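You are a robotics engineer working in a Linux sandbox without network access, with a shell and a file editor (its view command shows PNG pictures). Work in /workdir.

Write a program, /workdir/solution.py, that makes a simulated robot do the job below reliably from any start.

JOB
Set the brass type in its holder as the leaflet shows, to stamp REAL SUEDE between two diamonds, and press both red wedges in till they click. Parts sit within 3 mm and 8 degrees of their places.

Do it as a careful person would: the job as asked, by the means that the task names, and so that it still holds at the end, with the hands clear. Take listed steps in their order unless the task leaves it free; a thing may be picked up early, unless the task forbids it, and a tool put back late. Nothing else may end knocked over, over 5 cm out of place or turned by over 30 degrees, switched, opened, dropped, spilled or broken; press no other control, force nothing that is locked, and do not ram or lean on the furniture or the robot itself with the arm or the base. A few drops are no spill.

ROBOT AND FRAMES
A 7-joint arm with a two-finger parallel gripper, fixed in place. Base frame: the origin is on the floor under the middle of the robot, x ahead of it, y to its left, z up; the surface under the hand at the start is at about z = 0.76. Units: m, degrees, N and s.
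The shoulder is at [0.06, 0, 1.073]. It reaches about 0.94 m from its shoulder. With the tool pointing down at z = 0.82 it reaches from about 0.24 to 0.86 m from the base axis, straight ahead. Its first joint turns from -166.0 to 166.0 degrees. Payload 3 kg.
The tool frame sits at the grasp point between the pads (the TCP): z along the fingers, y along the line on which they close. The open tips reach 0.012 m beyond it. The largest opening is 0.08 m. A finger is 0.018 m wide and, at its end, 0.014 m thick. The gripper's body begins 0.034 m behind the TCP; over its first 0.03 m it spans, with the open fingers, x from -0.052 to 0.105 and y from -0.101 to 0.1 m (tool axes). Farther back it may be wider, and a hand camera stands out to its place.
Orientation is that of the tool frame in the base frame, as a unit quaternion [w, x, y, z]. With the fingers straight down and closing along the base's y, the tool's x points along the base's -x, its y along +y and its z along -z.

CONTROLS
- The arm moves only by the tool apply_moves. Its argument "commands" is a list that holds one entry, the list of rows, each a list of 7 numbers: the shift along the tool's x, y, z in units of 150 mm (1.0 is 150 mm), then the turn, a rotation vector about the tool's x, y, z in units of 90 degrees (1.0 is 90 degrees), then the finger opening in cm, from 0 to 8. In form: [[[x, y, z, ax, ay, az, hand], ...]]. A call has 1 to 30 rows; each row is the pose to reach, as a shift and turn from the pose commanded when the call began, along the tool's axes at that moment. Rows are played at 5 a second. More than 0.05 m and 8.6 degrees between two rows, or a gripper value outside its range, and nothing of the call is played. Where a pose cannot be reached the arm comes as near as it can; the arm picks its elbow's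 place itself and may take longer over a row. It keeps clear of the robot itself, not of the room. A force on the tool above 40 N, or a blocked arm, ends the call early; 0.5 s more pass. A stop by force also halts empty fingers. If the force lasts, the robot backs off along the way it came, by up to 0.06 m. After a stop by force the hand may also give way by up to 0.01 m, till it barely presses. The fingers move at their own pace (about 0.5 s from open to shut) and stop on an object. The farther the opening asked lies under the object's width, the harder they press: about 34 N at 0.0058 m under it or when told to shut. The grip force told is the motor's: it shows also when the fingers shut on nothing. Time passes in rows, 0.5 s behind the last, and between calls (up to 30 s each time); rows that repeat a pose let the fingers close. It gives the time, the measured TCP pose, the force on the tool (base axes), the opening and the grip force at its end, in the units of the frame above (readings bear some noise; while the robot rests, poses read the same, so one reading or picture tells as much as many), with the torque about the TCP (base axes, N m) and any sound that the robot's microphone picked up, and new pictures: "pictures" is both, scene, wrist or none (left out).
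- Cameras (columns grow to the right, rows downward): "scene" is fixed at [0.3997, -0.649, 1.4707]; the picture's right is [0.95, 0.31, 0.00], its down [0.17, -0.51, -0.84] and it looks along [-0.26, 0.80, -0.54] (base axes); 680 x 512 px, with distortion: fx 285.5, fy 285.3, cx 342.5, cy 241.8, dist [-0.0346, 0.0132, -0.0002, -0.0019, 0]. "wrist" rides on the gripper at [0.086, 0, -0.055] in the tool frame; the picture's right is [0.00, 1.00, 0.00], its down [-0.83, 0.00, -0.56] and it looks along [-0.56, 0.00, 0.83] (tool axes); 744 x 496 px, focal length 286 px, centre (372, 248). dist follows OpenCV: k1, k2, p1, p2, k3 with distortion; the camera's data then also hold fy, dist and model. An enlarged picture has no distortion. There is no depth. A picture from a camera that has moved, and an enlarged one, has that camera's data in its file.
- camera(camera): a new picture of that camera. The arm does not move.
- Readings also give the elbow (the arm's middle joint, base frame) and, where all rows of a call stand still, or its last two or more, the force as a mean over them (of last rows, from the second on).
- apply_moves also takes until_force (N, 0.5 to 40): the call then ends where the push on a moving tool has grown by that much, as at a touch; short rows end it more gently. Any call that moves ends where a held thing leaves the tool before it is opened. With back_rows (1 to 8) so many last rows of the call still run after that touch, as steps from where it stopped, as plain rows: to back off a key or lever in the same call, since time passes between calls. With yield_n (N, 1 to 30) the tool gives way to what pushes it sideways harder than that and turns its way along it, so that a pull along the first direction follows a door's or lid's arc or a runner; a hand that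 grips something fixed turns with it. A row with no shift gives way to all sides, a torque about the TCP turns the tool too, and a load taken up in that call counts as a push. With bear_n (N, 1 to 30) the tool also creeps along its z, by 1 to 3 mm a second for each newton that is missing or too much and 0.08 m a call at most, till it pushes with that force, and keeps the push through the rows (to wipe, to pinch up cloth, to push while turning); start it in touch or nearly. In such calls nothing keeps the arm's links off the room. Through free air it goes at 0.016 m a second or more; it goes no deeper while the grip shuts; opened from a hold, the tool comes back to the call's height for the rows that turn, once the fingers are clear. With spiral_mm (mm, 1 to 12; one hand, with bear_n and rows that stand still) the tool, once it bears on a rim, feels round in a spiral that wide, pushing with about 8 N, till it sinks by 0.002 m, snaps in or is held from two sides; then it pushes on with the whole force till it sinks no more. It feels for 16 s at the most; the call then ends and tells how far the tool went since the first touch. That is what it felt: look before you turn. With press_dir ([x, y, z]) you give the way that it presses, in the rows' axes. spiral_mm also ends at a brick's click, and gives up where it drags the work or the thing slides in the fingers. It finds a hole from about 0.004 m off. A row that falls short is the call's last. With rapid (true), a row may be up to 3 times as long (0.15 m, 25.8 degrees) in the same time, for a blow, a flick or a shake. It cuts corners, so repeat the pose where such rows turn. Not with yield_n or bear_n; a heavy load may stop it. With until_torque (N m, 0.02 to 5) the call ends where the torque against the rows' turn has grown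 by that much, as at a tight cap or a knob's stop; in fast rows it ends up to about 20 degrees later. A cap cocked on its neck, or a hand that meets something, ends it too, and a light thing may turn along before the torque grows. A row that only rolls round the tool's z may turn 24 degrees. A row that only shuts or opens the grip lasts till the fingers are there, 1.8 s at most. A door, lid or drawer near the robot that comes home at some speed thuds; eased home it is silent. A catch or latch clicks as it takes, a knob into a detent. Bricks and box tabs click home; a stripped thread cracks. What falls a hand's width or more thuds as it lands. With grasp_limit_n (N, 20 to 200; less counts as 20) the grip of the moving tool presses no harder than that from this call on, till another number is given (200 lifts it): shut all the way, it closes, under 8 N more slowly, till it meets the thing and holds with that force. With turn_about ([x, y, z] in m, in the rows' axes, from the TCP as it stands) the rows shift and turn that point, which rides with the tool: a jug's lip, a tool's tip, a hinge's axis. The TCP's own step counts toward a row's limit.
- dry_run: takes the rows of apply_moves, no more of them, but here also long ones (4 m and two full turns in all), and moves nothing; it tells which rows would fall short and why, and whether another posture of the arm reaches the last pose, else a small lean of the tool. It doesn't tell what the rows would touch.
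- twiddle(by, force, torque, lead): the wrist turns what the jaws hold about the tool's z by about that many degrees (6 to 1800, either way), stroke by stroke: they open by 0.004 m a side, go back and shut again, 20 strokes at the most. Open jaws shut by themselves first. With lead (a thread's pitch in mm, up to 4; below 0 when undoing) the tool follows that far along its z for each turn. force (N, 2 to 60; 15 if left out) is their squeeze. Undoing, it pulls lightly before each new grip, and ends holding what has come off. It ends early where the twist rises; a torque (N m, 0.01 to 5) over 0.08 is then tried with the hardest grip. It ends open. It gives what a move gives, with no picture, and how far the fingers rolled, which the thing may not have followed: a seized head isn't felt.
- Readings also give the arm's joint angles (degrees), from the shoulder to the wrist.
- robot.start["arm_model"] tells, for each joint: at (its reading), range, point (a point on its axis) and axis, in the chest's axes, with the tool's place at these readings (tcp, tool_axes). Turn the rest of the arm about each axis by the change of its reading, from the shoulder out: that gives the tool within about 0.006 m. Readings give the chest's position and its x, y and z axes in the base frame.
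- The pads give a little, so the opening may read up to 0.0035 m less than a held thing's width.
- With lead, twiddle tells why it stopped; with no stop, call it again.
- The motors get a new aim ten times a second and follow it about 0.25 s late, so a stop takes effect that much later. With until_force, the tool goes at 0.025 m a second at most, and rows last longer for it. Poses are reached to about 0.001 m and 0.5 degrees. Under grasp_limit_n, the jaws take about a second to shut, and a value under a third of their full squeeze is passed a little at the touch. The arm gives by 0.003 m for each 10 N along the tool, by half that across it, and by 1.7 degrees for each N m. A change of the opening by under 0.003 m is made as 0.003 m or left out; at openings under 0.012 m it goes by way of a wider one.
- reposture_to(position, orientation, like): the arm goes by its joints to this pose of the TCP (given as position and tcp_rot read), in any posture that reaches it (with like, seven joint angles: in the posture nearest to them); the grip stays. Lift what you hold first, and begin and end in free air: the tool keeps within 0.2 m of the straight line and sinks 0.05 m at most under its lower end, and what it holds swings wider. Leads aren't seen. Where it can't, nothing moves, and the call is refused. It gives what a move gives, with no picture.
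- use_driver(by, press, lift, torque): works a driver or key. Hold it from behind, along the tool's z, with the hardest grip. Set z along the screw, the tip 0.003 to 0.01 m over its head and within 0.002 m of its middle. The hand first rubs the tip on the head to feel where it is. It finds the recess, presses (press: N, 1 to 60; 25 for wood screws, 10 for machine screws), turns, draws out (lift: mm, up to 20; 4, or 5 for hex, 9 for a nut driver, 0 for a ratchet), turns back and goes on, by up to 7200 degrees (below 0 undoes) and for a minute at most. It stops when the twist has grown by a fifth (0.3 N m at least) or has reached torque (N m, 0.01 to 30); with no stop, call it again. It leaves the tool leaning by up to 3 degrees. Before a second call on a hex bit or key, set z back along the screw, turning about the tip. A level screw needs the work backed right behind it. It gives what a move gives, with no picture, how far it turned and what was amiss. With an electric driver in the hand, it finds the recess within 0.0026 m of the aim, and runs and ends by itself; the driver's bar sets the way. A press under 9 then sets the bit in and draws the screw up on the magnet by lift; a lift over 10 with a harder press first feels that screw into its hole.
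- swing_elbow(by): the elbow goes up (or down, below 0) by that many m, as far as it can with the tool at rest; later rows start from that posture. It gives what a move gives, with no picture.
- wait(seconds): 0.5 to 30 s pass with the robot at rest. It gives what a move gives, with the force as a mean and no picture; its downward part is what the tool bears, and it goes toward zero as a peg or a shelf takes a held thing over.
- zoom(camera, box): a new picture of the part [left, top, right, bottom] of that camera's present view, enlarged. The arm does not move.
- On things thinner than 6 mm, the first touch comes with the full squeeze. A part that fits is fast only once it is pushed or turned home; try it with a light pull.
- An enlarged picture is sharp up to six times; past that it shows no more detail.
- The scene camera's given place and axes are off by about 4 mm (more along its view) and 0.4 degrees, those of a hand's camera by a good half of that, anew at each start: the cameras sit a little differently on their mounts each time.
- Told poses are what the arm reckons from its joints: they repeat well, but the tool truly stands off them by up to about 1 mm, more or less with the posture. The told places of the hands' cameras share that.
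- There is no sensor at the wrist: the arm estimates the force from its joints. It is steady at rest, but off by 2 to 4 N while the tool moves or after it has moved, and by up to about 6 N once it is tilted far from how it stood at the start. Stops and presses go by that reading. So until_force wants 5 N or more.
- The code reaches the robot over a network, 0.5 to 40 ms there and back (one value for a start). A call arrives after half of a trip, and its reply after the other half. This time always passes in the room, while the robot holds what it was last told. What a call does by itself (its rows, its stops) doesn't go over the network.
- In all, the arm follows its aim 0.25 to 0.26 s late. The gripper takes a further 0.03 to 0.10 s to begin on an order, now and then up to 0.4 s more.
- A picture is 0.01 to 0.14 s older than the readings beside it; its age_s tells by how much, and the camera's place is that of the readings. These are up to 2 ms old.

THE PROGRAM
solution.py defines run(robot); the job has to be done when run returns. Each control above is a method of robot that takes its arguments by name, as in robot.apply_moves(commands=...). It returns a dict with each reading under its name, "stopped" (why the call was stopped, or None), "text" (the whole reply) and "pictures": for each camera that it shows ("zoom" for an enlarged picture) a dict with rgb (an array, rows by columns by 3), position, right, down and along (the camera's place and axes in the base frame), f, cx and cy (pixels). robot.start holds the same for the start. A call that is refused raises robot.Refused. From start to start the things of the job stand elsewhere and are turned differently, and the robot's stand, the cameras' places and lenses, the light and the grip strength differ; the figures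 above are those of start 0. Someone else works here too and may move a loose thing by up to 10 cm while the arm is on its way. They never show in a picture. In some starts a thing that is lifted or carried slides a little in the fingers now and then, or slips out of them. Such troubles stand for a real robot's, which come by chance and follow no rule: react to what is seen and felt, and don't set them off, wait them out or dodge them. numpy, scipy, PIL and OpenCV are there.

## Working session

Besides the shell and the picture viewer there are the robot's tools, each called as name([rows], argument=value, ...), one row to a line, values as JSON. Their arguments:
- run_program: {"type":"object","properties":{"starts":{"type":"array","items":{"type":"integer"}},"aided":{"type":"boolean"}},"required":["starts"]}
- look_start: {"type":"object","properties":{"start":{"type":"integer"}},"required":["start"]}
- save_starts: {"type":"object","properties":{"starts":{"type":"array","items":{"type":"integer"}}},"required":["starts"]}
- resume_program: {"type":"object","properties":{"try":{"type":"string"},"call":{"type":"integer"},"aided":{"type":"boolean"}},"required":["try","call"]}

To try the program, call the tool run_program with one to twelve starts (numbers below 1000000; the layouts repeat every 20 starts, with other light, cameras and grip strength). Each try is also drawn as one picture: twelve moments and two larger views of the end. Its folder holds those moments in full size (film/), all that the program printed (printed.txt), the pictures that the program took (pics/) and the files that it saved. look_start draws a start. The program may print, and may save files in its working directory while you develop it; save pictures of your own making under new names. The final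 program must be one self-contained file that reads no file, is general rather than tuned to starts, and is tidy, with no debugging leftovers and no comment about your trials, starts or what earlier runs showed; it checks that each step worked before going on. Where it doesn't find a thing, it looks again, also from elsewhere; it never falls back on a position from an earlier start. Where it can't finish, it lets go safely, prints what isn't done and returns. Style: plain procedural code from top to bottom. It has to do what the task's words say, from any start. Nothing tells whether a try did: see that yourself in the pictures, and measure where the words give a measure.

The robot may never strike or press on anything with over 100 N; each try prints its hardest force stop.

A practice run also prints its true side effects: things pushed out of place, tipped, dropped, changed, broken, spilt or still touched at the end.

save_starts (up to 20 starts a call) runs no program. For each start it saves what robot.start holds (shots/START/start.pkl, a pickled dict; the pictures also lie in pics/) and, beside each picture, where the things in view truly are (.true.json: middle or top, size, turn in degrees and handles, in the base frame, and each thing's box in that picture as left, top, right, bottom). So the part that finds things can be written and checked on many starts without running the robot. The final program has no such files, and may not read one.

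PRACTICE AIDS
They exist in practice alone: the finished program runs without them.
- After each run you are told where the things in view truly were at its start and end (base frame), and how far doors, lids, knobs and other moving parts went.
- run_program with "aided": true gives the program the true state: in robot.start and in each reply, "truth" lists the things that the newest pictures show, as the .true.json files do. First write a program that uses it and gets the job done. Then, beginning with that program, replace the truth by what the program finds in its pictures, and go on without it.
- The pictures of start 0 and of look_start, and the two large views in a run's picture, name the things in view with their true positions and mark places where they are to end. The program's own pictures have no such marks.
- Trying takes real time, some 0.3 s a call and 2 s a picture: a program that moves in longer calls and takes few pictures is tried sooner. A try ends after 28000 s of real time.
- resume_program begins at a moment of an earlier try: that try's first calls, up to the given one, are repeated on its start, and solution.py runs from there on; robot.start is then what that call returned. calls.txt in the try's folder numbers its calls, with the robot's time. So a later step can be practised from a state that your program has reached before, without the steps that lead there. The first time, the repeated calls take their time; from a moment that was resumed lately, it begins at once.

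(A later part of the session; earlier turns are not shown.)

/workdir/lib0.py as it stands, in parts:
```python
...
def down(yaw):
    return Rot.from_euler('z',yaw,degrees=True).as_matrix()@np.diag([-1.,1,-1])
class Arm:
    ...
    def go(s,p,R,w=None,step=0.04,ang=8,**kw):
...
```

run_program(starts=[0])

```text
start 0: the program ran to its end; ended at 6 s after 6 calls; force stops 0; side effects: none; picture: runs/004_start0/film.png
truly, at the start (base frame, m): diamond type middle [0.334, 0.529, 0.781], turned -103.0 degrees; letter r type middle [0.537, 0.158, 0.781], turned -45.0 degrees; letter e type middle [0.257, 0.438, 0.781], turned -45.0 degrees; letter a type middle [0.242, 0.545, 0.781], turned -45.0 degrees; letter l type middle [0.374, 0.489, 0.781], turned 54.0 degrees; blank spacer middle [0.569, 0.135, 0.778], turned -67.0 degrees; letter s type middle [0.583, 0.205, 0.781], turned -45.0 degrees; letter u type middle [0.303, 0.484, 0.781], turned -45.0 degrees; letter e type middle [0.273, 0.515, 0.781], turned -45.0 degrees; letter d type middle [0.506, 0.188, 0.781], turned -45.0 degrees; letter e type middle [0.63, 0.251, 0.781], turned -45.0 degrees; diamond type middle [0.6, 0.282, 0.781], turned -45.0 degrees; red locking wedge middle [0.334, 0.454, 0.779], turned -45.0 degrees; red locking wedge middle [0.649, 0.165, 0.777], turned 86.0 degrees; letter b type middle [0.287, 0.407, 0.781], turned -45.0 degrees; type holder middle [0.439, 0.34, 0.781], turned -45.0 degrees
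truly, at the end (base frame, m): letter r type middle [0.537, 0.158, 0.781], turned -45.0 degrees; letter e type middle [0.257, 0.438, 0.781], turned -45.0 degrees; letter l type middle [0.374, 0.489, 0.781], turned 54.0 degrees; blank spacer middle [0.569, 0.135, 0.778], turned -67.0 degrees; letter s type middle [0.583, 0.205, 0.781], turned -45.0 degrees; letter d type middle [0.506, 0.188, 0.781], turned -45.0 degrees; letter e type middle [0.63, 0.251, 0.781], turned -45.0 degrees; diamond type middle [0.6, 0.282, 0.781], turned -45.0 degrees; red locking wedge middle [0.334, 0.454, 0.779], turned -45.0 degrees; red locking wedge middle [0.649, 0.165, 0.777], turned 86.0 degrees; type leaflet middle [0.843, -0.068, 0.893], turned -40.0 degrees
[[-0.64085638 -0.70710678  0.29883624]
 [-0.64085638  0.70710678  0.29883624]
 [-0.42261826  0.         -0.90630779]]
time: 5.7
position: [0.6201, -0.3005, 1.0205]
tcp_rot: [0.2, -0.374, 0.902, 0.083]
contact_force: [-1.8, -1.2, 0.8]
moment: [0.21, -0.14, 0.01]
width: 0.08
grip_force: 0.0
joint angles: [82.0, -44.3, -103.9, 108.1, -23.4, 53.2, -61.7]
elbow: [0.1071, -0.2439, 1.2858]
joints allow a turn about the tool's z of: [210.0, -170.0]
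chest position: [0.0, 0.0001, 1.073]
chest axes: [[1.0, -0.0001, 0.0], [0.0001, 1.0, 0.0], [0.0, 0.0, 1.0]]
```

```bash
cd /workdir/runs/004_start0/pics; ls; python3 -c "
import cv2,numpy as np,glob
f=sorted(glob.glob('*zoom.png'))
I=[cv2.imread(x)[::-1,::-1] for x in f]
print([i.shape for i in I])
cv2.imwrite('/tmp/a.png',np.vstack([np.hstack([I[3],I[2]]),np.hstack([I[1],I[0]])]))"
```

```text
000_scene.json
000_scene.png
000_wrist.json
000_wrist.png
002_wrist.json
002_wrist.png
004_zoom.json
004_zoom.png
005_zoom.json
005_zoom.png
006_zoom.json
006_zoom.png
007_zoom.json
007_zoom.png
[(496, 744, 3), (496, 744, 3), (496, 744, 3), (496, 744, 3)]
```

View /tmp/a.png

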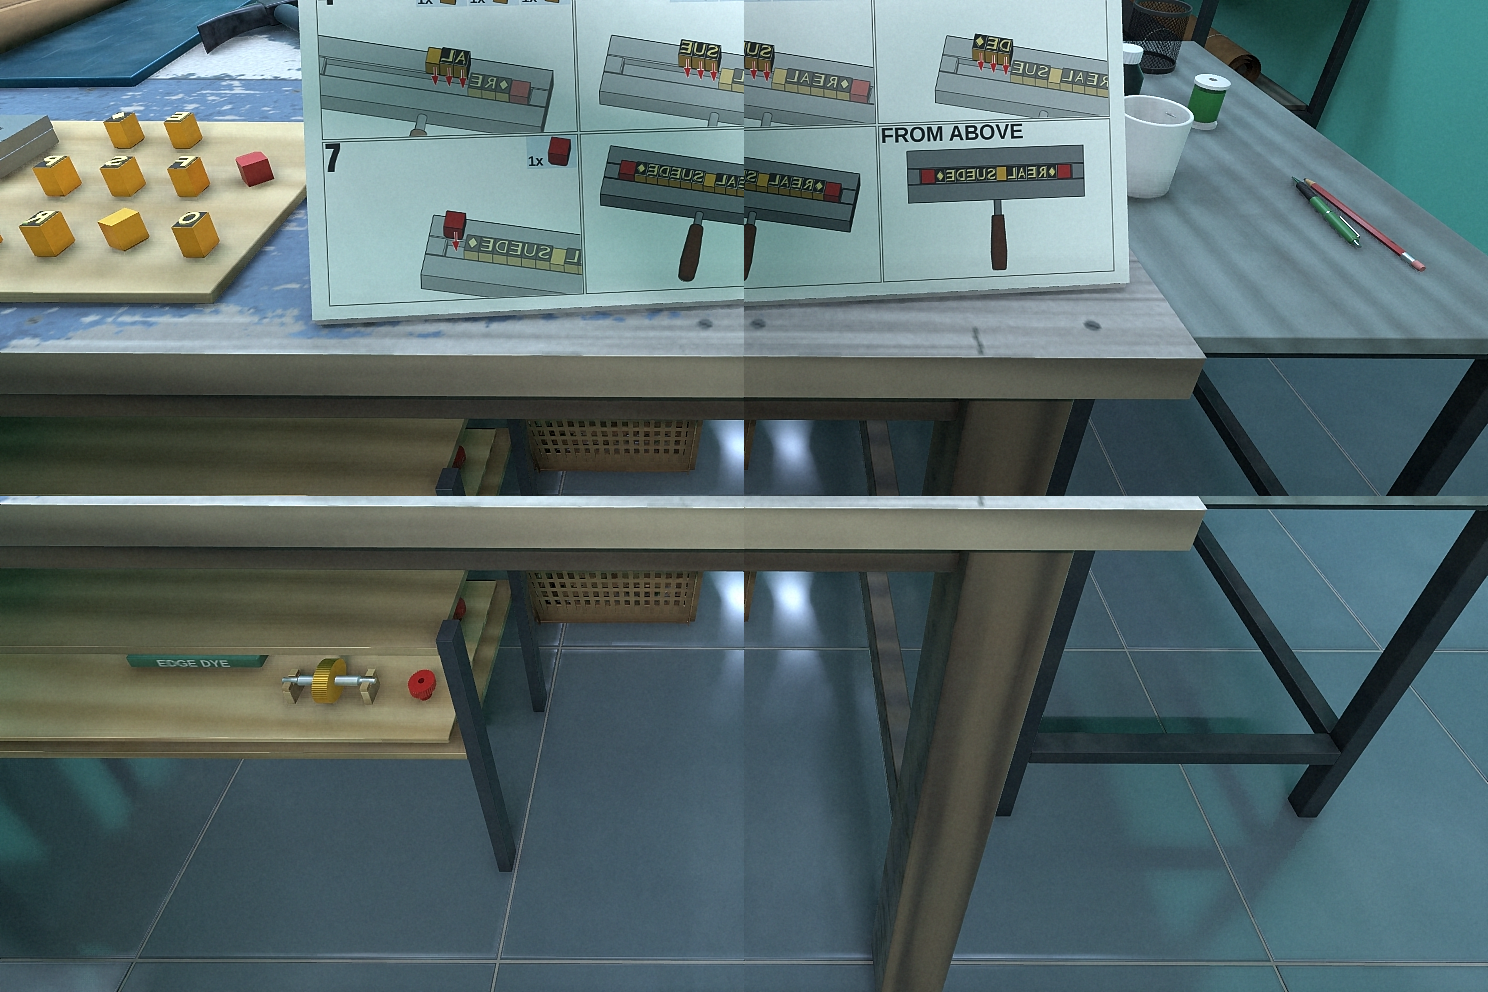

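```bash
cd /workdir; cat >> lib0.py <<'E'
def proj(pic,P):
    d=np.asarray(P,float)-pic['position']
    z=d@pic['along']
    return np.stack([pic['cx']+pic['f']*(d@pic['right'])/z,pic['cy']+pic['f']*(d@pic['down'])/z],-1)
def zoom_at(robot,pic,P,k):
    u,v=proj(pic,P); w,h=372/k,248/k
    u=np.clip(u,w,744-w); v=np.clip(v,h,496-h)
    return robot.zoom(camera='wrist',box=[float(u-w),float(v-h),float(u+w),float(v+h)])
E
cat > e1.py <<'E'
def run(robot):
    a=Arm(robot)
    o=a.go([0.45,0.0,1.08],down(0))
    R=down(45)@Rot.from_euler('y',-50,degrees=True).as_matrix()
    o=a.go([0.62,-0.30,1.06],R,pictures='wrist'); print(o['text'])
    pic=o['pictures']['wrist']
    ex=np.array([np.cos(np.radians(-40)),np.sin(np.radians(-40)),0])
    c=np.array([0.843,-0.068,0.893])
    zoom_at(robot,pic,c,2)
    for dx in(-.12,.12):
        for dz in (0.06,-0.06):
            zoom_at(robot,pic,c+dx*ex+[0,0,dz],4)
    o=a.go([0.45,0.0,1.08],down(0))
    ex=np.array([1,-1,0])/2**.5; ey=np.array([1,1,0])/2**.5
    H=np.array([0.439,0.34,0.79])+0.045*ey
    o=a.go(H+[0,0,0.08]+0.0*ey,down(45),pictures='wrist'); pic=o['pictures']['wrist']
    zoom_at(robot,pic,H,2)
    zoom_at(robot,pic,H+0.08*ex,6)
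    zoom_at(robot,pic,H-0.08*ex,6)
    o=a.go(H+[0,0,0.06]+0.03*ex,down(-45),pictures='wrist'); pic=o['pictures']['wrist']
    zoom_at(robot,pic,H+0.08*ex,6)
    W=np.array([0.649,0.165,0.777])
    o=a.go(W+[0,0,0.08]-0.03*ex,down(-45),pictures='wrist'); pic=o['pictures']['wrist']
    zoom_at(robot,pic,W,6)
    zoom_at(robot,pic,[0.569, 0.135, 0.778],4)
    W=np.array([0.334, 0.454, 0.779])
    o=a.go(W+[0,0,0.08],down(45),pictures='wrist'); pic=o['pictures']['wrist']
    zoom_at(robot,pic,W,6)
    zoom_at(robot,pic,W,2)
E
cat lib0.py e1.py > solution.py
```

```text
(no output)
```

run_program(starts=[0], aided=true)

```text
start 0: the program ran to its end; ended at 21 s after 20 calls; force stops 0; side effects: none; picture: runs/005_start0/film.png
truly, at the start (base frame, m): diamond type middle [0.334, 0.529, 0.781], turned -103.0 degrees; letter r type middle [0.537, 0.158, 0.781], turned -45.0 degrees; letter e type middle [0.257, 0.438, 0.781], turned -45.0 degrees; letter a type middle [0.242, 0.545, 0.781], turned -45.0 degrees; letter l type middle [0.374, 0.489, 0.781], turned 54.0 degrees; blank spacer middle [0.569, 0.135, 0.778], turned -67.0 degrees; letter s type middle [0.583, 0.205, 0.781], turned -45.0 degrees; letter u type middle [0.303, 0.484, 0.781], turned -45.0 degrees; letter e type middle [0.273, 0.515, 0.781], turned -45.0 degrees; letter d type middle [0.506, 0.188, 0.781], turned -45.0 degrees; letter e type middle [0.63, 0.251, 0.781], turned -45.0 degrees; diamond type middle [0.6, 0.282, 0.781], turned -45.0 degrees; red locking wedge middle [0.334, 0.454, 0.779], turned -45.0 degrees; red locking wedge middle [0.649, 0.165, 0.777], turned 86.0 degrees; letter b type middle [0.287, 0.407, 0.781], turned -45.0 degrees; type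 holder middle [0.439, 0.34, 0.781], turned -45.0 degrees
truly, at the end (base frame, m): diamond type middle [0.334, 0.529, 0.781], turned -103.0 degrees; letter r type middle [0.537, 0.158, 0.781], turned -45.0 degrees; letter e type middle [0.257, 0.438, 0.781], turned -45.0 degrees; letter a type middle [0.242, 0.545, 0.781], turned -45.0 degrees; letter l type middle [0.374, 0.489, 0.781], turned 54.0 degrees; blank spacer middle [0.569, 0.135, 0.778], turned -67.0 degrees; letter s type middle [0.583, 0.205, 0.781], turned -45.0 degrees; letter u type middle [0.303, 0.484, 0.781], turned -45.0 degrees; letter e type middle [0.273, 0.515, 0.781], turned -45.0 degrees; letter d type middle [0.506, 0.188, 0.781], turned -45.0 degrees; letter e type middle [0.63, 0.251, 0.781], turned -45.0 degrees; diamond type middle [0.6, 0.282, 0.781], turned -45.0 degrees; red locking wedge middle [0.334, 0.454, 0.779], turned -45.0 degrees; red locking wedge middle [0.649, 0.165, 0.777], turned 86.0 degrees; letter b type middle [0.287, 0.407, 0.781], turned -45.0 degrees; type holder middle [0.439, 0.34, 0.781], turned -45.0 degrees
time: 5.6
position: [0.6204, -0.2997, 1.0604]
tcp_rot: [0.392, -0.348, 0.836, 0.162]
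contact_force: [-0.9, -1.4, 0.6]
moment: [0.24, -0.07, 0.11]
width: 0.08
grip_force: 0.0
joint angles: [72.3, -65.4, -92.0, 110.8, -22.1, 49.3, -65.7]
elbow: [0.0511, -0.2999, 1.2018]
joints allow a turn about the tool's z of: [220.0, -160.0]
chest position: [0.0, 0.0002, 1.073]
chest axes: [[1.0, 0.0, 0.0], [0.0, 1.0, 0.0], [0.0, 0.0, 1.0]]
```

```bash
cd /workdir; cat > mont.py <<'E'
import cv2,numpy as np,sys
def mont(files,out,cols=2,rot=True,scale=1):
    I=[cv2.imread(x) if isinstance(x,str) else x for x in files]
    if rot: I=[i[::-1,::-1] for i in I]
    h,w=I[0].shape[:2]; h=int(h*scale); w=int(w*scale)
    I=[cv2.resize(i,(w,h),interpolation=cv2.INTER_AREA) for i in I]
    while len(I)%cols: I.append(np.zeros_like(I[0]))
    cv2.imwrite(out,np.vstack([np.hstack(I[k:k+cols]) for k in range(0,len(I),cols)]))
if __name__=='__main__':
    mont(sys.argv[4:],sys.argv[1],int(sys.argv[2]),True,float(sys.argv[3]))
E
cd runs/005_start0/pics; ls *.png; python3 - <<'E'
import sys,glob; sys.path.insert(0,'/workdir')
from mont import mont
f=sorted(glob.glob('*zoom.png'))
mont([f[1],f[3],f[2],f[4]],'/tmp/a.png')
mont(f[5:9],'/tmp/b.png')
mont(f[9:13],'/tmp/c.png')
E
```

```text
000_scene.png
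000_wrist.png
002_wrist.png
004_zoom.png
005_zoom.png
006_zoom.png
007_zoom.png
008_zoom.png
010_wrist.png
012_zoom.png
013_zoom.png
014_zoom.png
015_wrist.png
016_zoom.png
017_wrist.png
019_zoom.png
020_zoom.png
021_wrist.png
022_zoom.png
023_zoom.png
```

View /tmp/a.png

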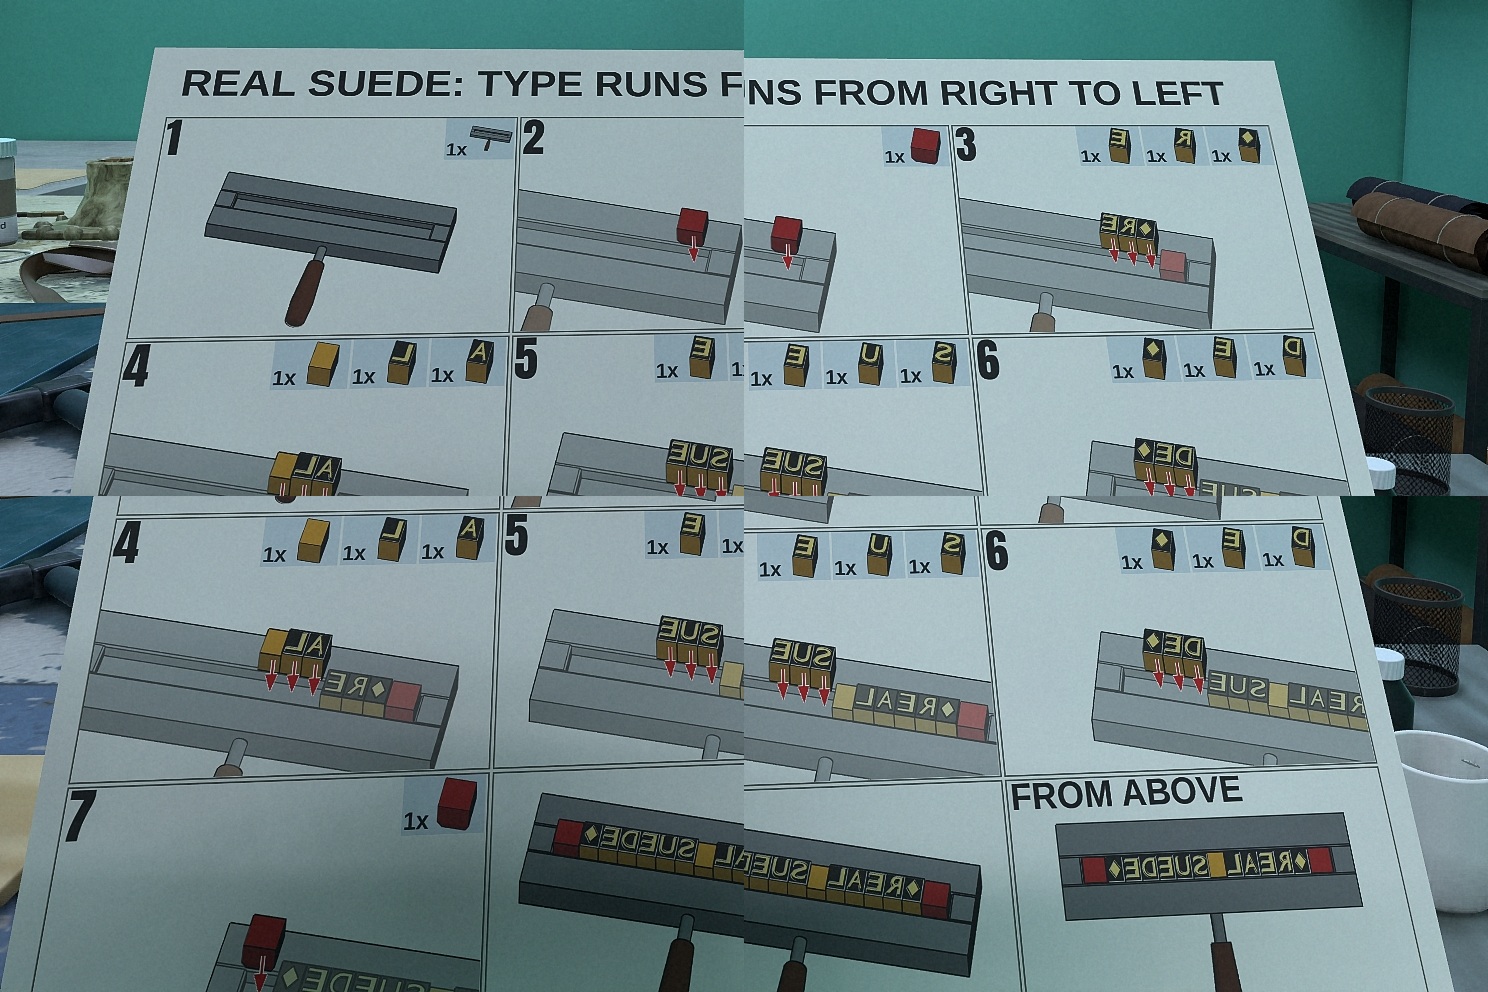

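View /tmp/b.png

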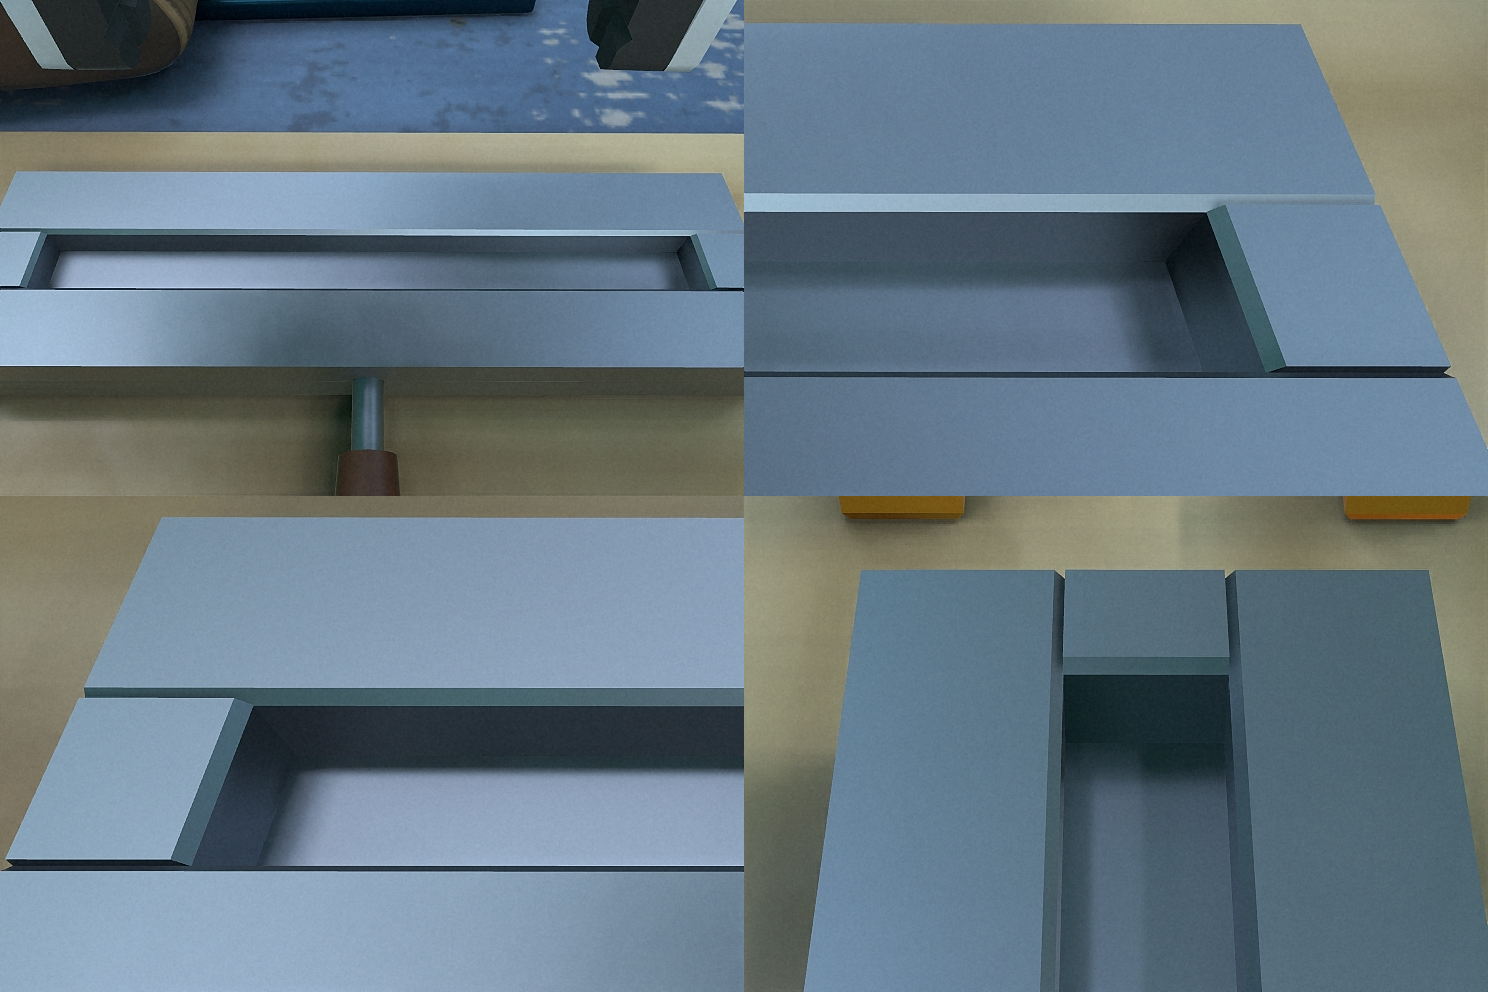

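View /tmp/c.png

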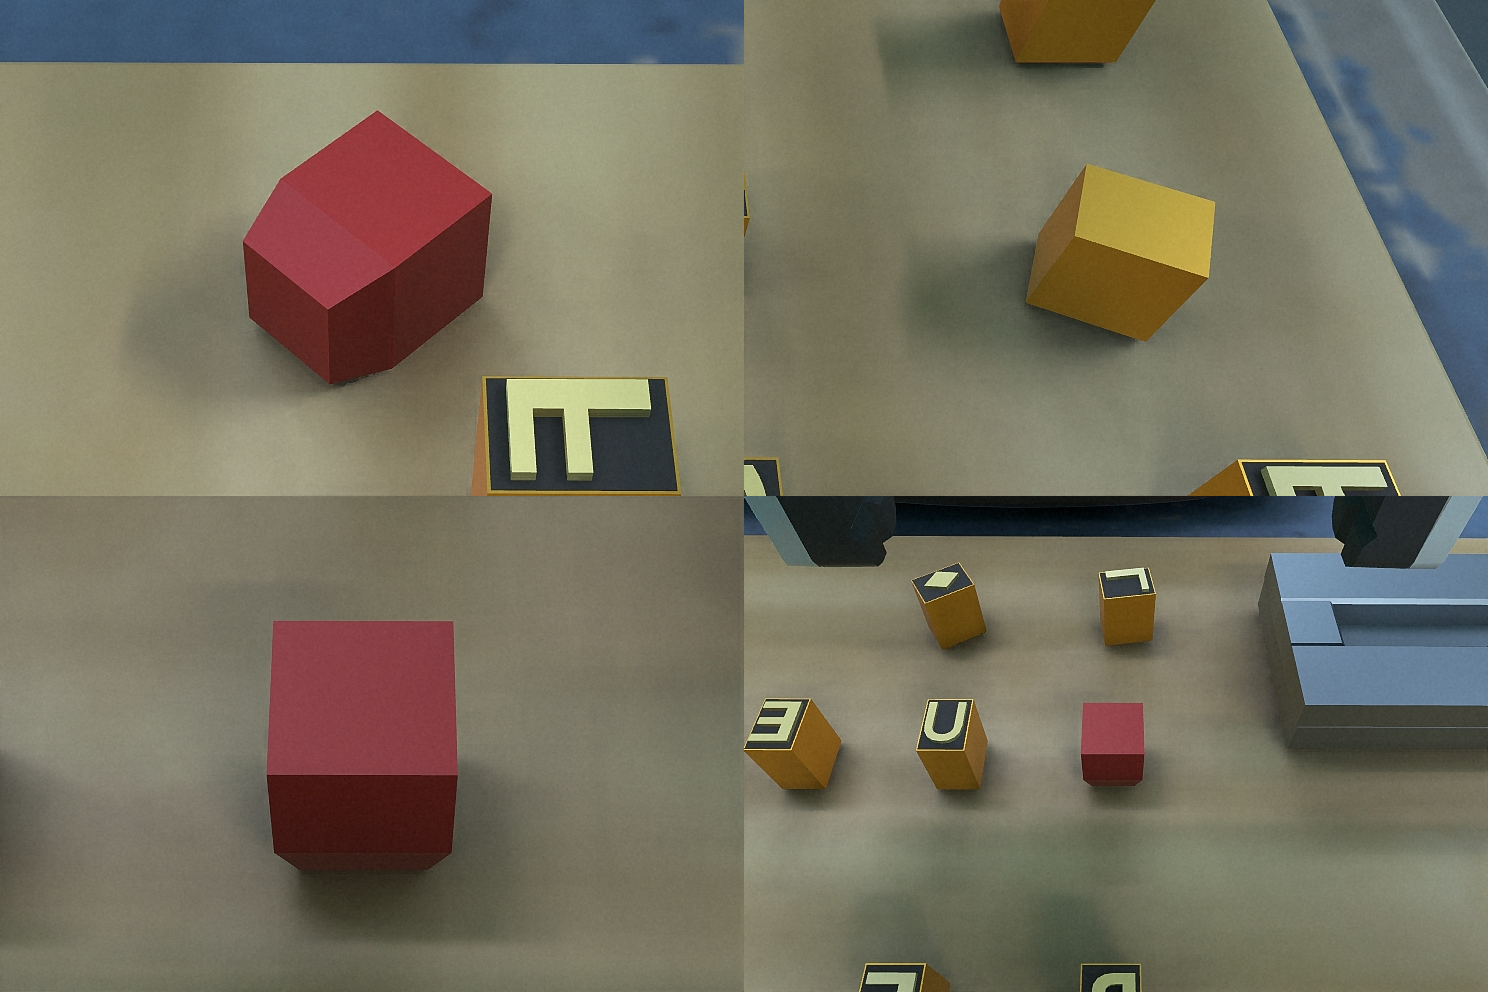

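```bash
cd /workdir; cat > tab.py <<'E'
import json,pickle,numpy as np
for s in range(20):
    d=pickle.load(open(f'shots/{s}/start.pkl','rb'))
    T={}
    for c in('scene','wrist'):
        for t in json.load(open(f'shots/{s}/pics/000_{c}.true.json'))['things']:
            T[(t['name'],tuple(t['centre']))]=t
    R=np.array([[1,-1],[1,1]])/2**.5
    # locate the board from the unmoved pieces
    nom={'letter s type':(198,6),'letter u type':(-198,6),'letter r type':(198,-59),'letter d type':(155,-60),'letter a type':(-284,6),'letter l type':(-155,72)}
    cs=[np.array(t['centre'][:2])-R.T@np.array(nom[t['name']])/1000 for t in T.values() if t['name'] in nom and t['yaw']==-45]
    c=np.median(cs,0) if cs else None
    for t in T.values():
        if 'holder' in t['name']: c=np.array(t['centre'][:2])
    o=[]
    for t in T.values():
        p=R@(np.array(t['centre'][:2])-c)*1000
        y=(t['yaw']+45+180)%360-180
        if y==0 and not t['tilt']: continue
        o.append(f"{t['name'].replace('letter ','').replace(' type','').replace('red locking ','').replace('blank ','')}({p[0]:.0f},{p[1]:.0f},y{y:.0f}"+(f",T{t['tilt']} h{1000*(t['foot_top_z'][1]-t['foot_top_z'][0]):.0f}" if t['tilt'] else '')+")")
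    print(s,c.round(3),' '.join(o))
E
python3 tab.py; python3 - <<'E'
import sys; sys.path.insert(0,'/workdir')
from mont import mont
mont([f'/workdir/shots/{s}/pics/000_wrist.png' for s in range(20)],'/tmp/a.png',4,False,0.55)
mont([f'/workdir/shots/{s}/pics/000_scene.png' for s in range(20)],'/tmp/b.png',5,False,0.55)
E
```

```text
0 [0.439 0.34 ] diamond(-208,59,y-58) l(-151,59,y99) spacer(237,-53,y-22) wedge(272,25,y131,T90 h16)
1 [0.439 0.482] e(-209,-41,y-144) l(-164,54,y-67) spacer(151,34,y81) e(-228,-11,y-88) d(162,-50,y-168) wedge(-161,-7,y45,T90 h16) wedge(291,-6,y33,T90 h16)
2 [0.404 0.516] a(-291,-14,y-123) spacer(291,108,y31) u(-188,-5,y63) d(151,-72,y-170) e(185,57,y92)
3 [0.262 0.446] diamond(-187,71,y-40) e(-190,-42,y101) a(-270,20,y-10) spacer(202,-116,y-179,T90 h16)
4 [0.404 0.517] diamond(-203,62,y-129) r(197,-45,y-17) a(-280,20,y-123) l(-137,61,y-102) spacer(321,72,y1,T90 h12) e(186,72,y112)
5 [0.404 0.376] r(209,-62,y98) a(-334,3,y-2,T90 h12) spacer(271,101,y34) d(162,-49,y-169) e(205,54,y-172)
6 [0.333 0.517] r(188,-72,y153) spacer(-4,126,y-153,T90 h12) diamond(160,89,y91)
7 [0.368 0.411] a(-289,14,y-112) l(-169,86,y-45) spacer(129,-105,y-96) wedge(299,5,y124,T90 h16)
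8 [0.368 0.411] diamond(-194,83,y134) r(214,-47,y-17) spacer(-21,129,y-10,T90 h12) d(175,-52,y107) wedge(269,16,y-13,T90 h16)
9 [0.368 0.552] diamond(-205,85,y50) a(-337,25,y85,T90 h16) l(-147,76,y120) spacer(52,-121,y158,T90 h16)
10 [0.475 0.517] spacer(238,-48,y16) s(190,25,y83) wedge(269,18,y25,T90 h16)
11 [0.333 0.517] e(-188,-49,y-8) spacer(161,128,y85,T90 h12) e(194,54,y-53) wedge(301,22,y28,T90 h16)
12 [0.368 0.34 ] a(-305,1,y-33) spacer(210,42,y71) e(-226,16,y132)
13 [0.333 0.446] spacer(284,70,y-5) d(160,-44,y-153)
14 [0.333 0.446] diamond(-211,54,y136) spacer(307,122,y-140)
15 [0.298 0.482] diamond(-190,55,y171) r(198,-45,y144) a(-292,21,y4) spacer(276,-118,y-58,T90 h12) e(-247,18,y122) d(142,-60,y-87)
16 [0.369 0.34 ] e(-215,-43,y-61) spacer(263,108,y-63) diamond(159,86,y128) wedge(271,24,y-167,T90 h16)
17 [0.368 0.411] r(210,-45,y88) e(-189,-45,y90) spacer(15,-93,y52) s(203,23,y175) u(-181,21,y165) d(158,-41,y-125) e(203,84,y35) wedge(-138,16,y-162,T90 h16)
18 [0.51  0.482] diamond(-205,56,y149) spacer(181,-94,y-114) wedge(275,5,y98,T90 h16)
19 [0.404 0.446] a(-276,-2,y22) l(-166,83,y37) spacer(149,105,y-116)
```

View /tmp/a.png

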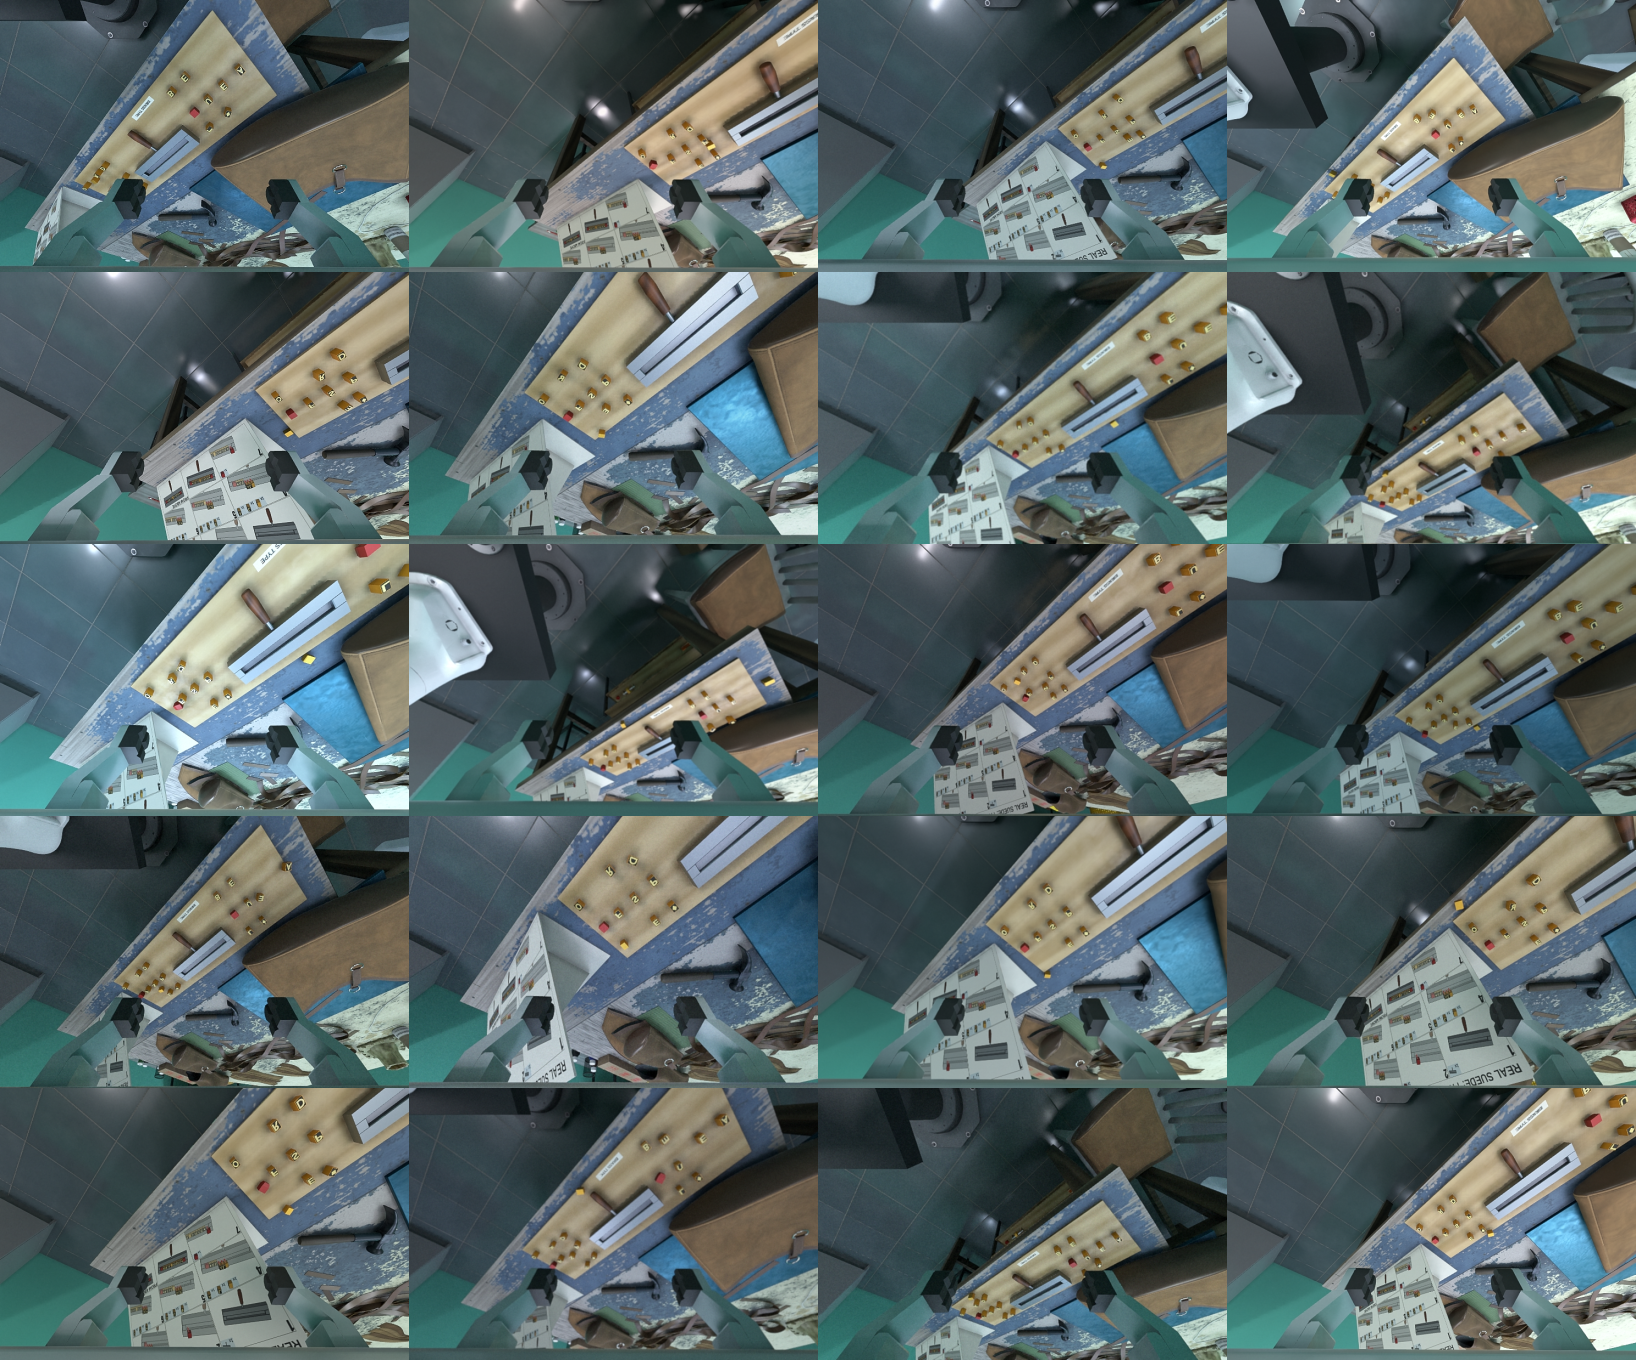

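View /tmp/b.png

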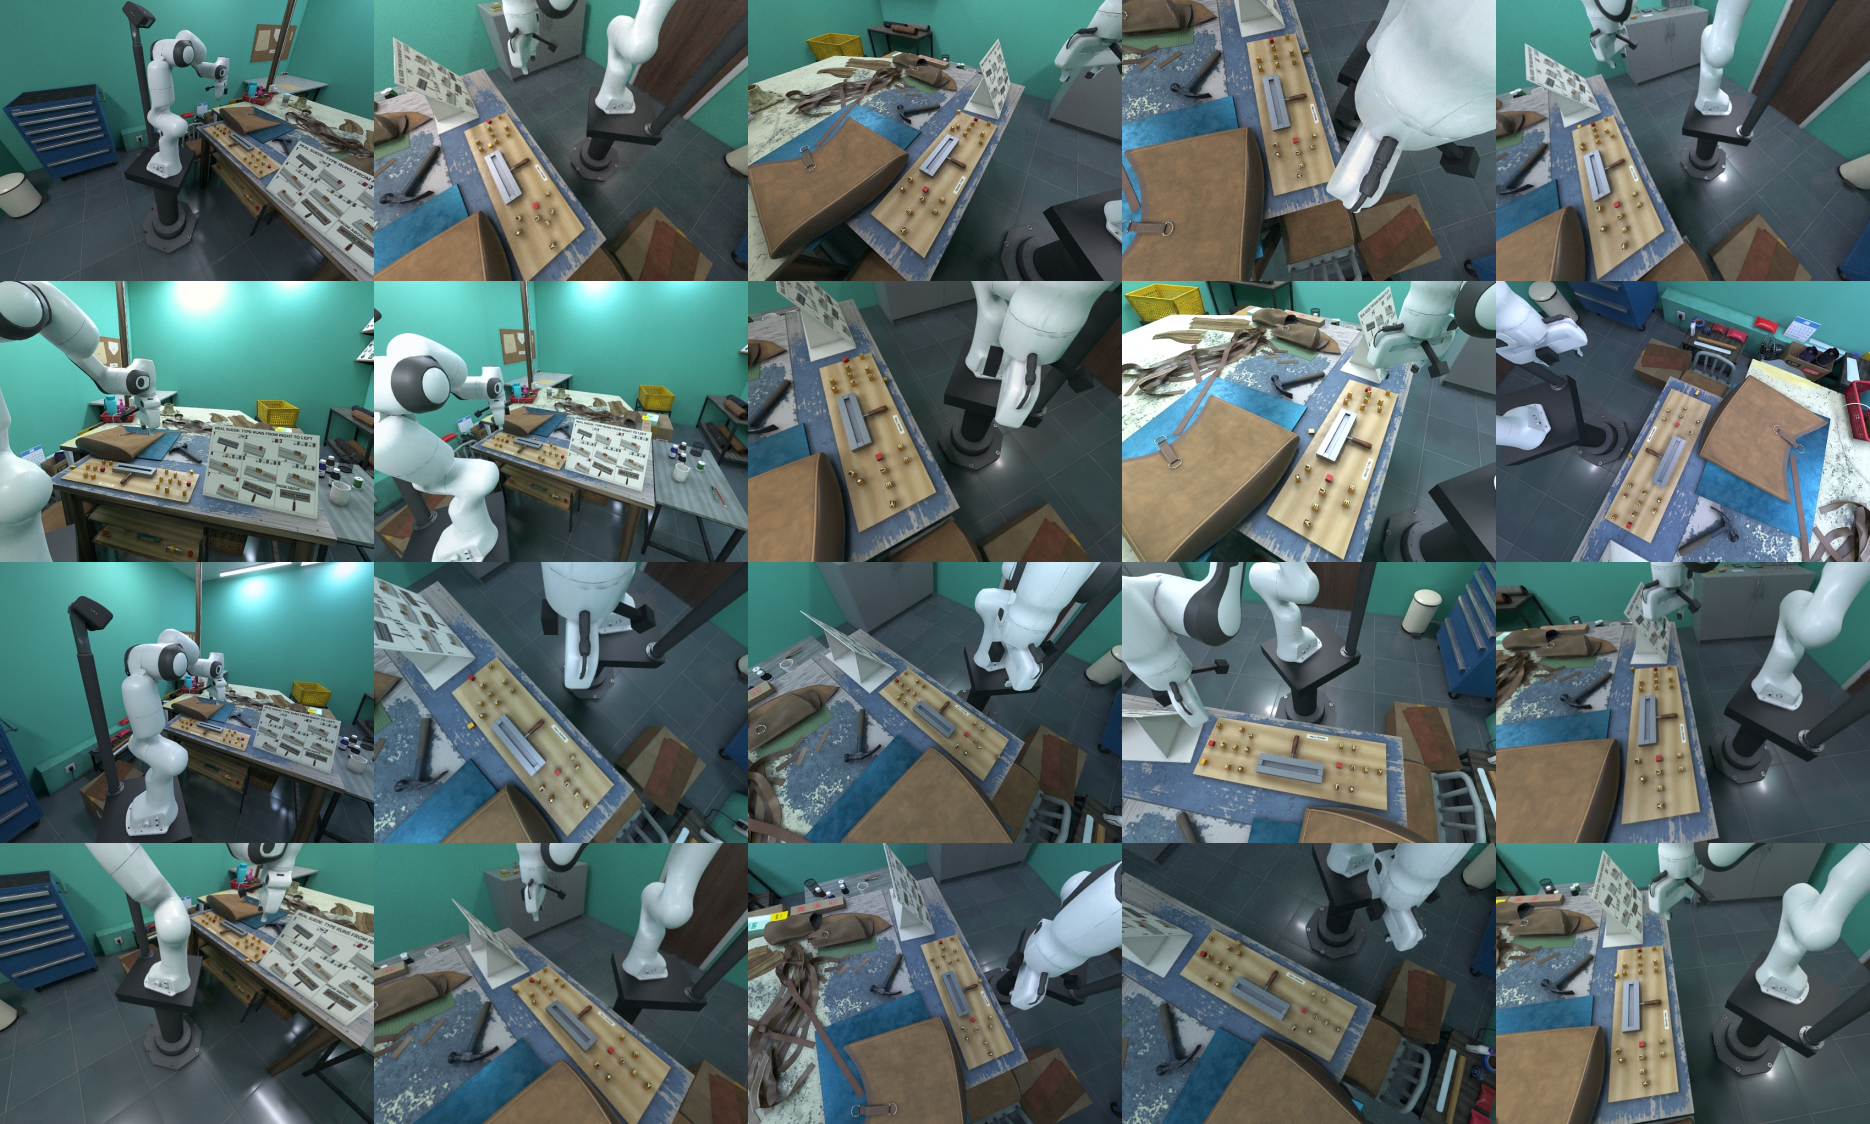

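```bash
cd /workdir; cat > util.py <<'E'
import json,cv2,numpy as np
def load(f):
    d=json.load(open(f.replace('.png','.json')))
    p={k:(np.array(v) if isinstance(v,list) else v) for k,v in d.items()}
    p['rgb']=cv2.imread(f)[:,:,::-1].copy()
    return p
def ray(p,u,v): return p['along']+p['right']*(u-p['cx'])/p['f']+p['down']*(v-p['cy'])/p['f']
def bp(p,u,v,z):
    r=ray(p,u,v); return p['position']+r*(z-p['position'][2])/r[2]
E
python3 - <<'E'
from util import *
R=np.array([[1,-1,0],[1,1,0],[0,0,2**.5]])/2**.5
def H(P): return (R@(P-[0.439,0.34,0.769])*1000).round(2)
def pts(f,ox,oy,L):
    p=load('/workdir/runs/005_start0/pics/'+f); print(f,p['position'],p['f'],p['cx'],p['cy'])
    for n,u,v,z in L: print('  ',n,H(bp(p,743-(u-ox),495-(v-oy),z)))
pts('013_zoom.png',744,0,[('back corner',1301,25,.793),('rail in',1374,195,.793),('blk back l',1226,206,.793),('blk back r',1381,206,.793),('blk fr l',1285,366,.793),('blk fr r',1450,366,.793),('front rail in',1456,378,.793),('cham low',1208,212,.7915),('cham low',1208,212,.791),('floor',1166,262,.781),('floor',1166,262,.779),('floor',1166,262,.777)])
pts('014_zoom.png',0,496,[('back corner',161,518,.793),('rail in',84,688,.793),('blk back r',235,698,.793),('blk back l',78,698,.793),('blk fr r',171,860,.793),('cham low',253,706,.7915),('floor',298,768,.781),('floor',298,768,.779)])
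pts('016_zoom.png',744,496,[('l',861,571,.793),('l in',1054,571,.793),('blk',1066,570,.793),('blk',1225,570,.793),('r in',1236,571,.793),('r',1429,570,.793),('blk',1064,657,.793),('blk',1228,657,.793),('cl',1063,675,.7915),('floor',1067,744,.781),('floor',1226,744,.781)])
pts('012_zoom.png',0,0,[('back',16,172,.793),('back',721,173,.793),('front',370,367,.793),('seam',370,383,.781),('bottom',370,396,.769)])
E
cat runs/004_start0/printed.txt | tail -3; grep -l leaflet shots/*/pics/*.true.json | head
```

```text
013_zoom.png [0.4113 0.3109 0.9259] 1718.1 1225.8 311.0
   back corner [104.81  69.22  24.  ]
   rail in [104.63  48.8   24.  ]
   blk back l [90.47 47.59 24.  ]
   blk back r [104.83  47.57  24.  ]
   blk fr l [90.31 30.86 24.  ]
   blk fr r [104.7   30.84  24.  ]
   front rail in [104.76  29.66  24.  ]
   cham low [89.58 47.91 22.5 ]
   cham low [89.91 48.24 22.  ]
   floor [90.51 48.89 12.  ]
   floor [91.75 50.12 10.  ]
   floor [92.98 51.35  8.  ]
014_zoom.png [0.4113 0.3107 0.926 ] 1717.4 -494.1 311.3
   back corner [-106.57   69.97   24.  ]
   rail in [-106.56   49.45   24.  ]
   blk back r [-92.08  48.3   24.  ]
   blk back l [-106.7    48.33   24.  ]
   blk fr r [-92.12  31.29  24.  ]
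   cham low [-91.15  48.39  22.5 ]
   floor [-91.56  47.98  12.  ]
   floor [-92.84  49.2   10.  ]
016_zoom.png [0.4318 0.411  0.9056] 1717.4 376.2 -223.1
   l [103.79  71.96  24.  ]
   l in [103.71  51.44  24.  ]
   blk [103.88  50.17  24.  ]
   blk [103.82  33.27  24.  ]
   r in [103.64  32.11  24.  ]
   r [103.74  11.61  24.  ]
   blk [89.55 50.16 24.  ]
   blk [89.49 33.5  24.  ]
   cl [88.63 50.29 22.5 ]
   floor [90.46 50.16 12.  ]
   floor [90.41 33.04 12.  ]
012_zoom.png [0.4113 0.3112 0.9257] 572.7 370.2 269.0
   back [-105.9    69.85   24.  ]
   back [104.96  69.21  24.  ]
   front [ 0.15  9.28 24.  ]
   seam [ 0.1   9.47 12.  ]
   bottom [0.05 9.92 0.  ]
joints allow a turn about the tool's z of: [210.0, -170.0]
chest position: [0.0, 0.0001, 1.073]
chest axes: [[1.0, -0.0001, 0.0], [0.0001, 1.0, 0.0], [0.0, 0.0, 1.0]]
```

```bash
cd /workdir; cat > e1.py <<'E'
def run(robot):
    a=Arm(robot)
    sc=robot.start['pictures']['scene']
    print(sc['position'],sc['along'])
    o=a.go([0.47,0.28,1.2],down(0))
    P=sc['position']+0.45*np.array([0.5,0.866,0]); P[2]=sc['position'][2]-0.04
    for yaw in (60,-30):
        o=a.go(P,down(yaw),w=2.4)
        u,v=proj(sc,P+[0,0,0.07]); print(u,v)
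        v=max(v,110)
        o2=robot.zoom(camera='scene',box=[float(u-146),float(v-110),float(u+146),float(v+110)])
        pickle.dump((o['position'],o['tcp_rot'],o2['pictures']['zoom']),open(f'hand{yaw}.pkl','wb'))
        u,v=proj(sc,P+[0,0,0.01])
        o2=robot.zoom(camera='scene',box=[float(u-56),float(v-42),float(u+56),float(v+42)])
        pickle.dump((o['position'],o['tcp_rot'],o2['pictures']['zoom']),open(f'tip{yaw}.pkl','wb'))
    o=a.go([0.47,0.28,1.0],down(45),w=2.4)
    for w in (2.4,1.6,0):
        o=a.go([0.47,0.28,1.0],down(45),w=w); print(o['width'],o['grip_force'])
        robot.zoom(camera='wrist',box=[279,300,465,424])
E
cat lib0.py e1.py > solution.py
```

```text
(no output)
```

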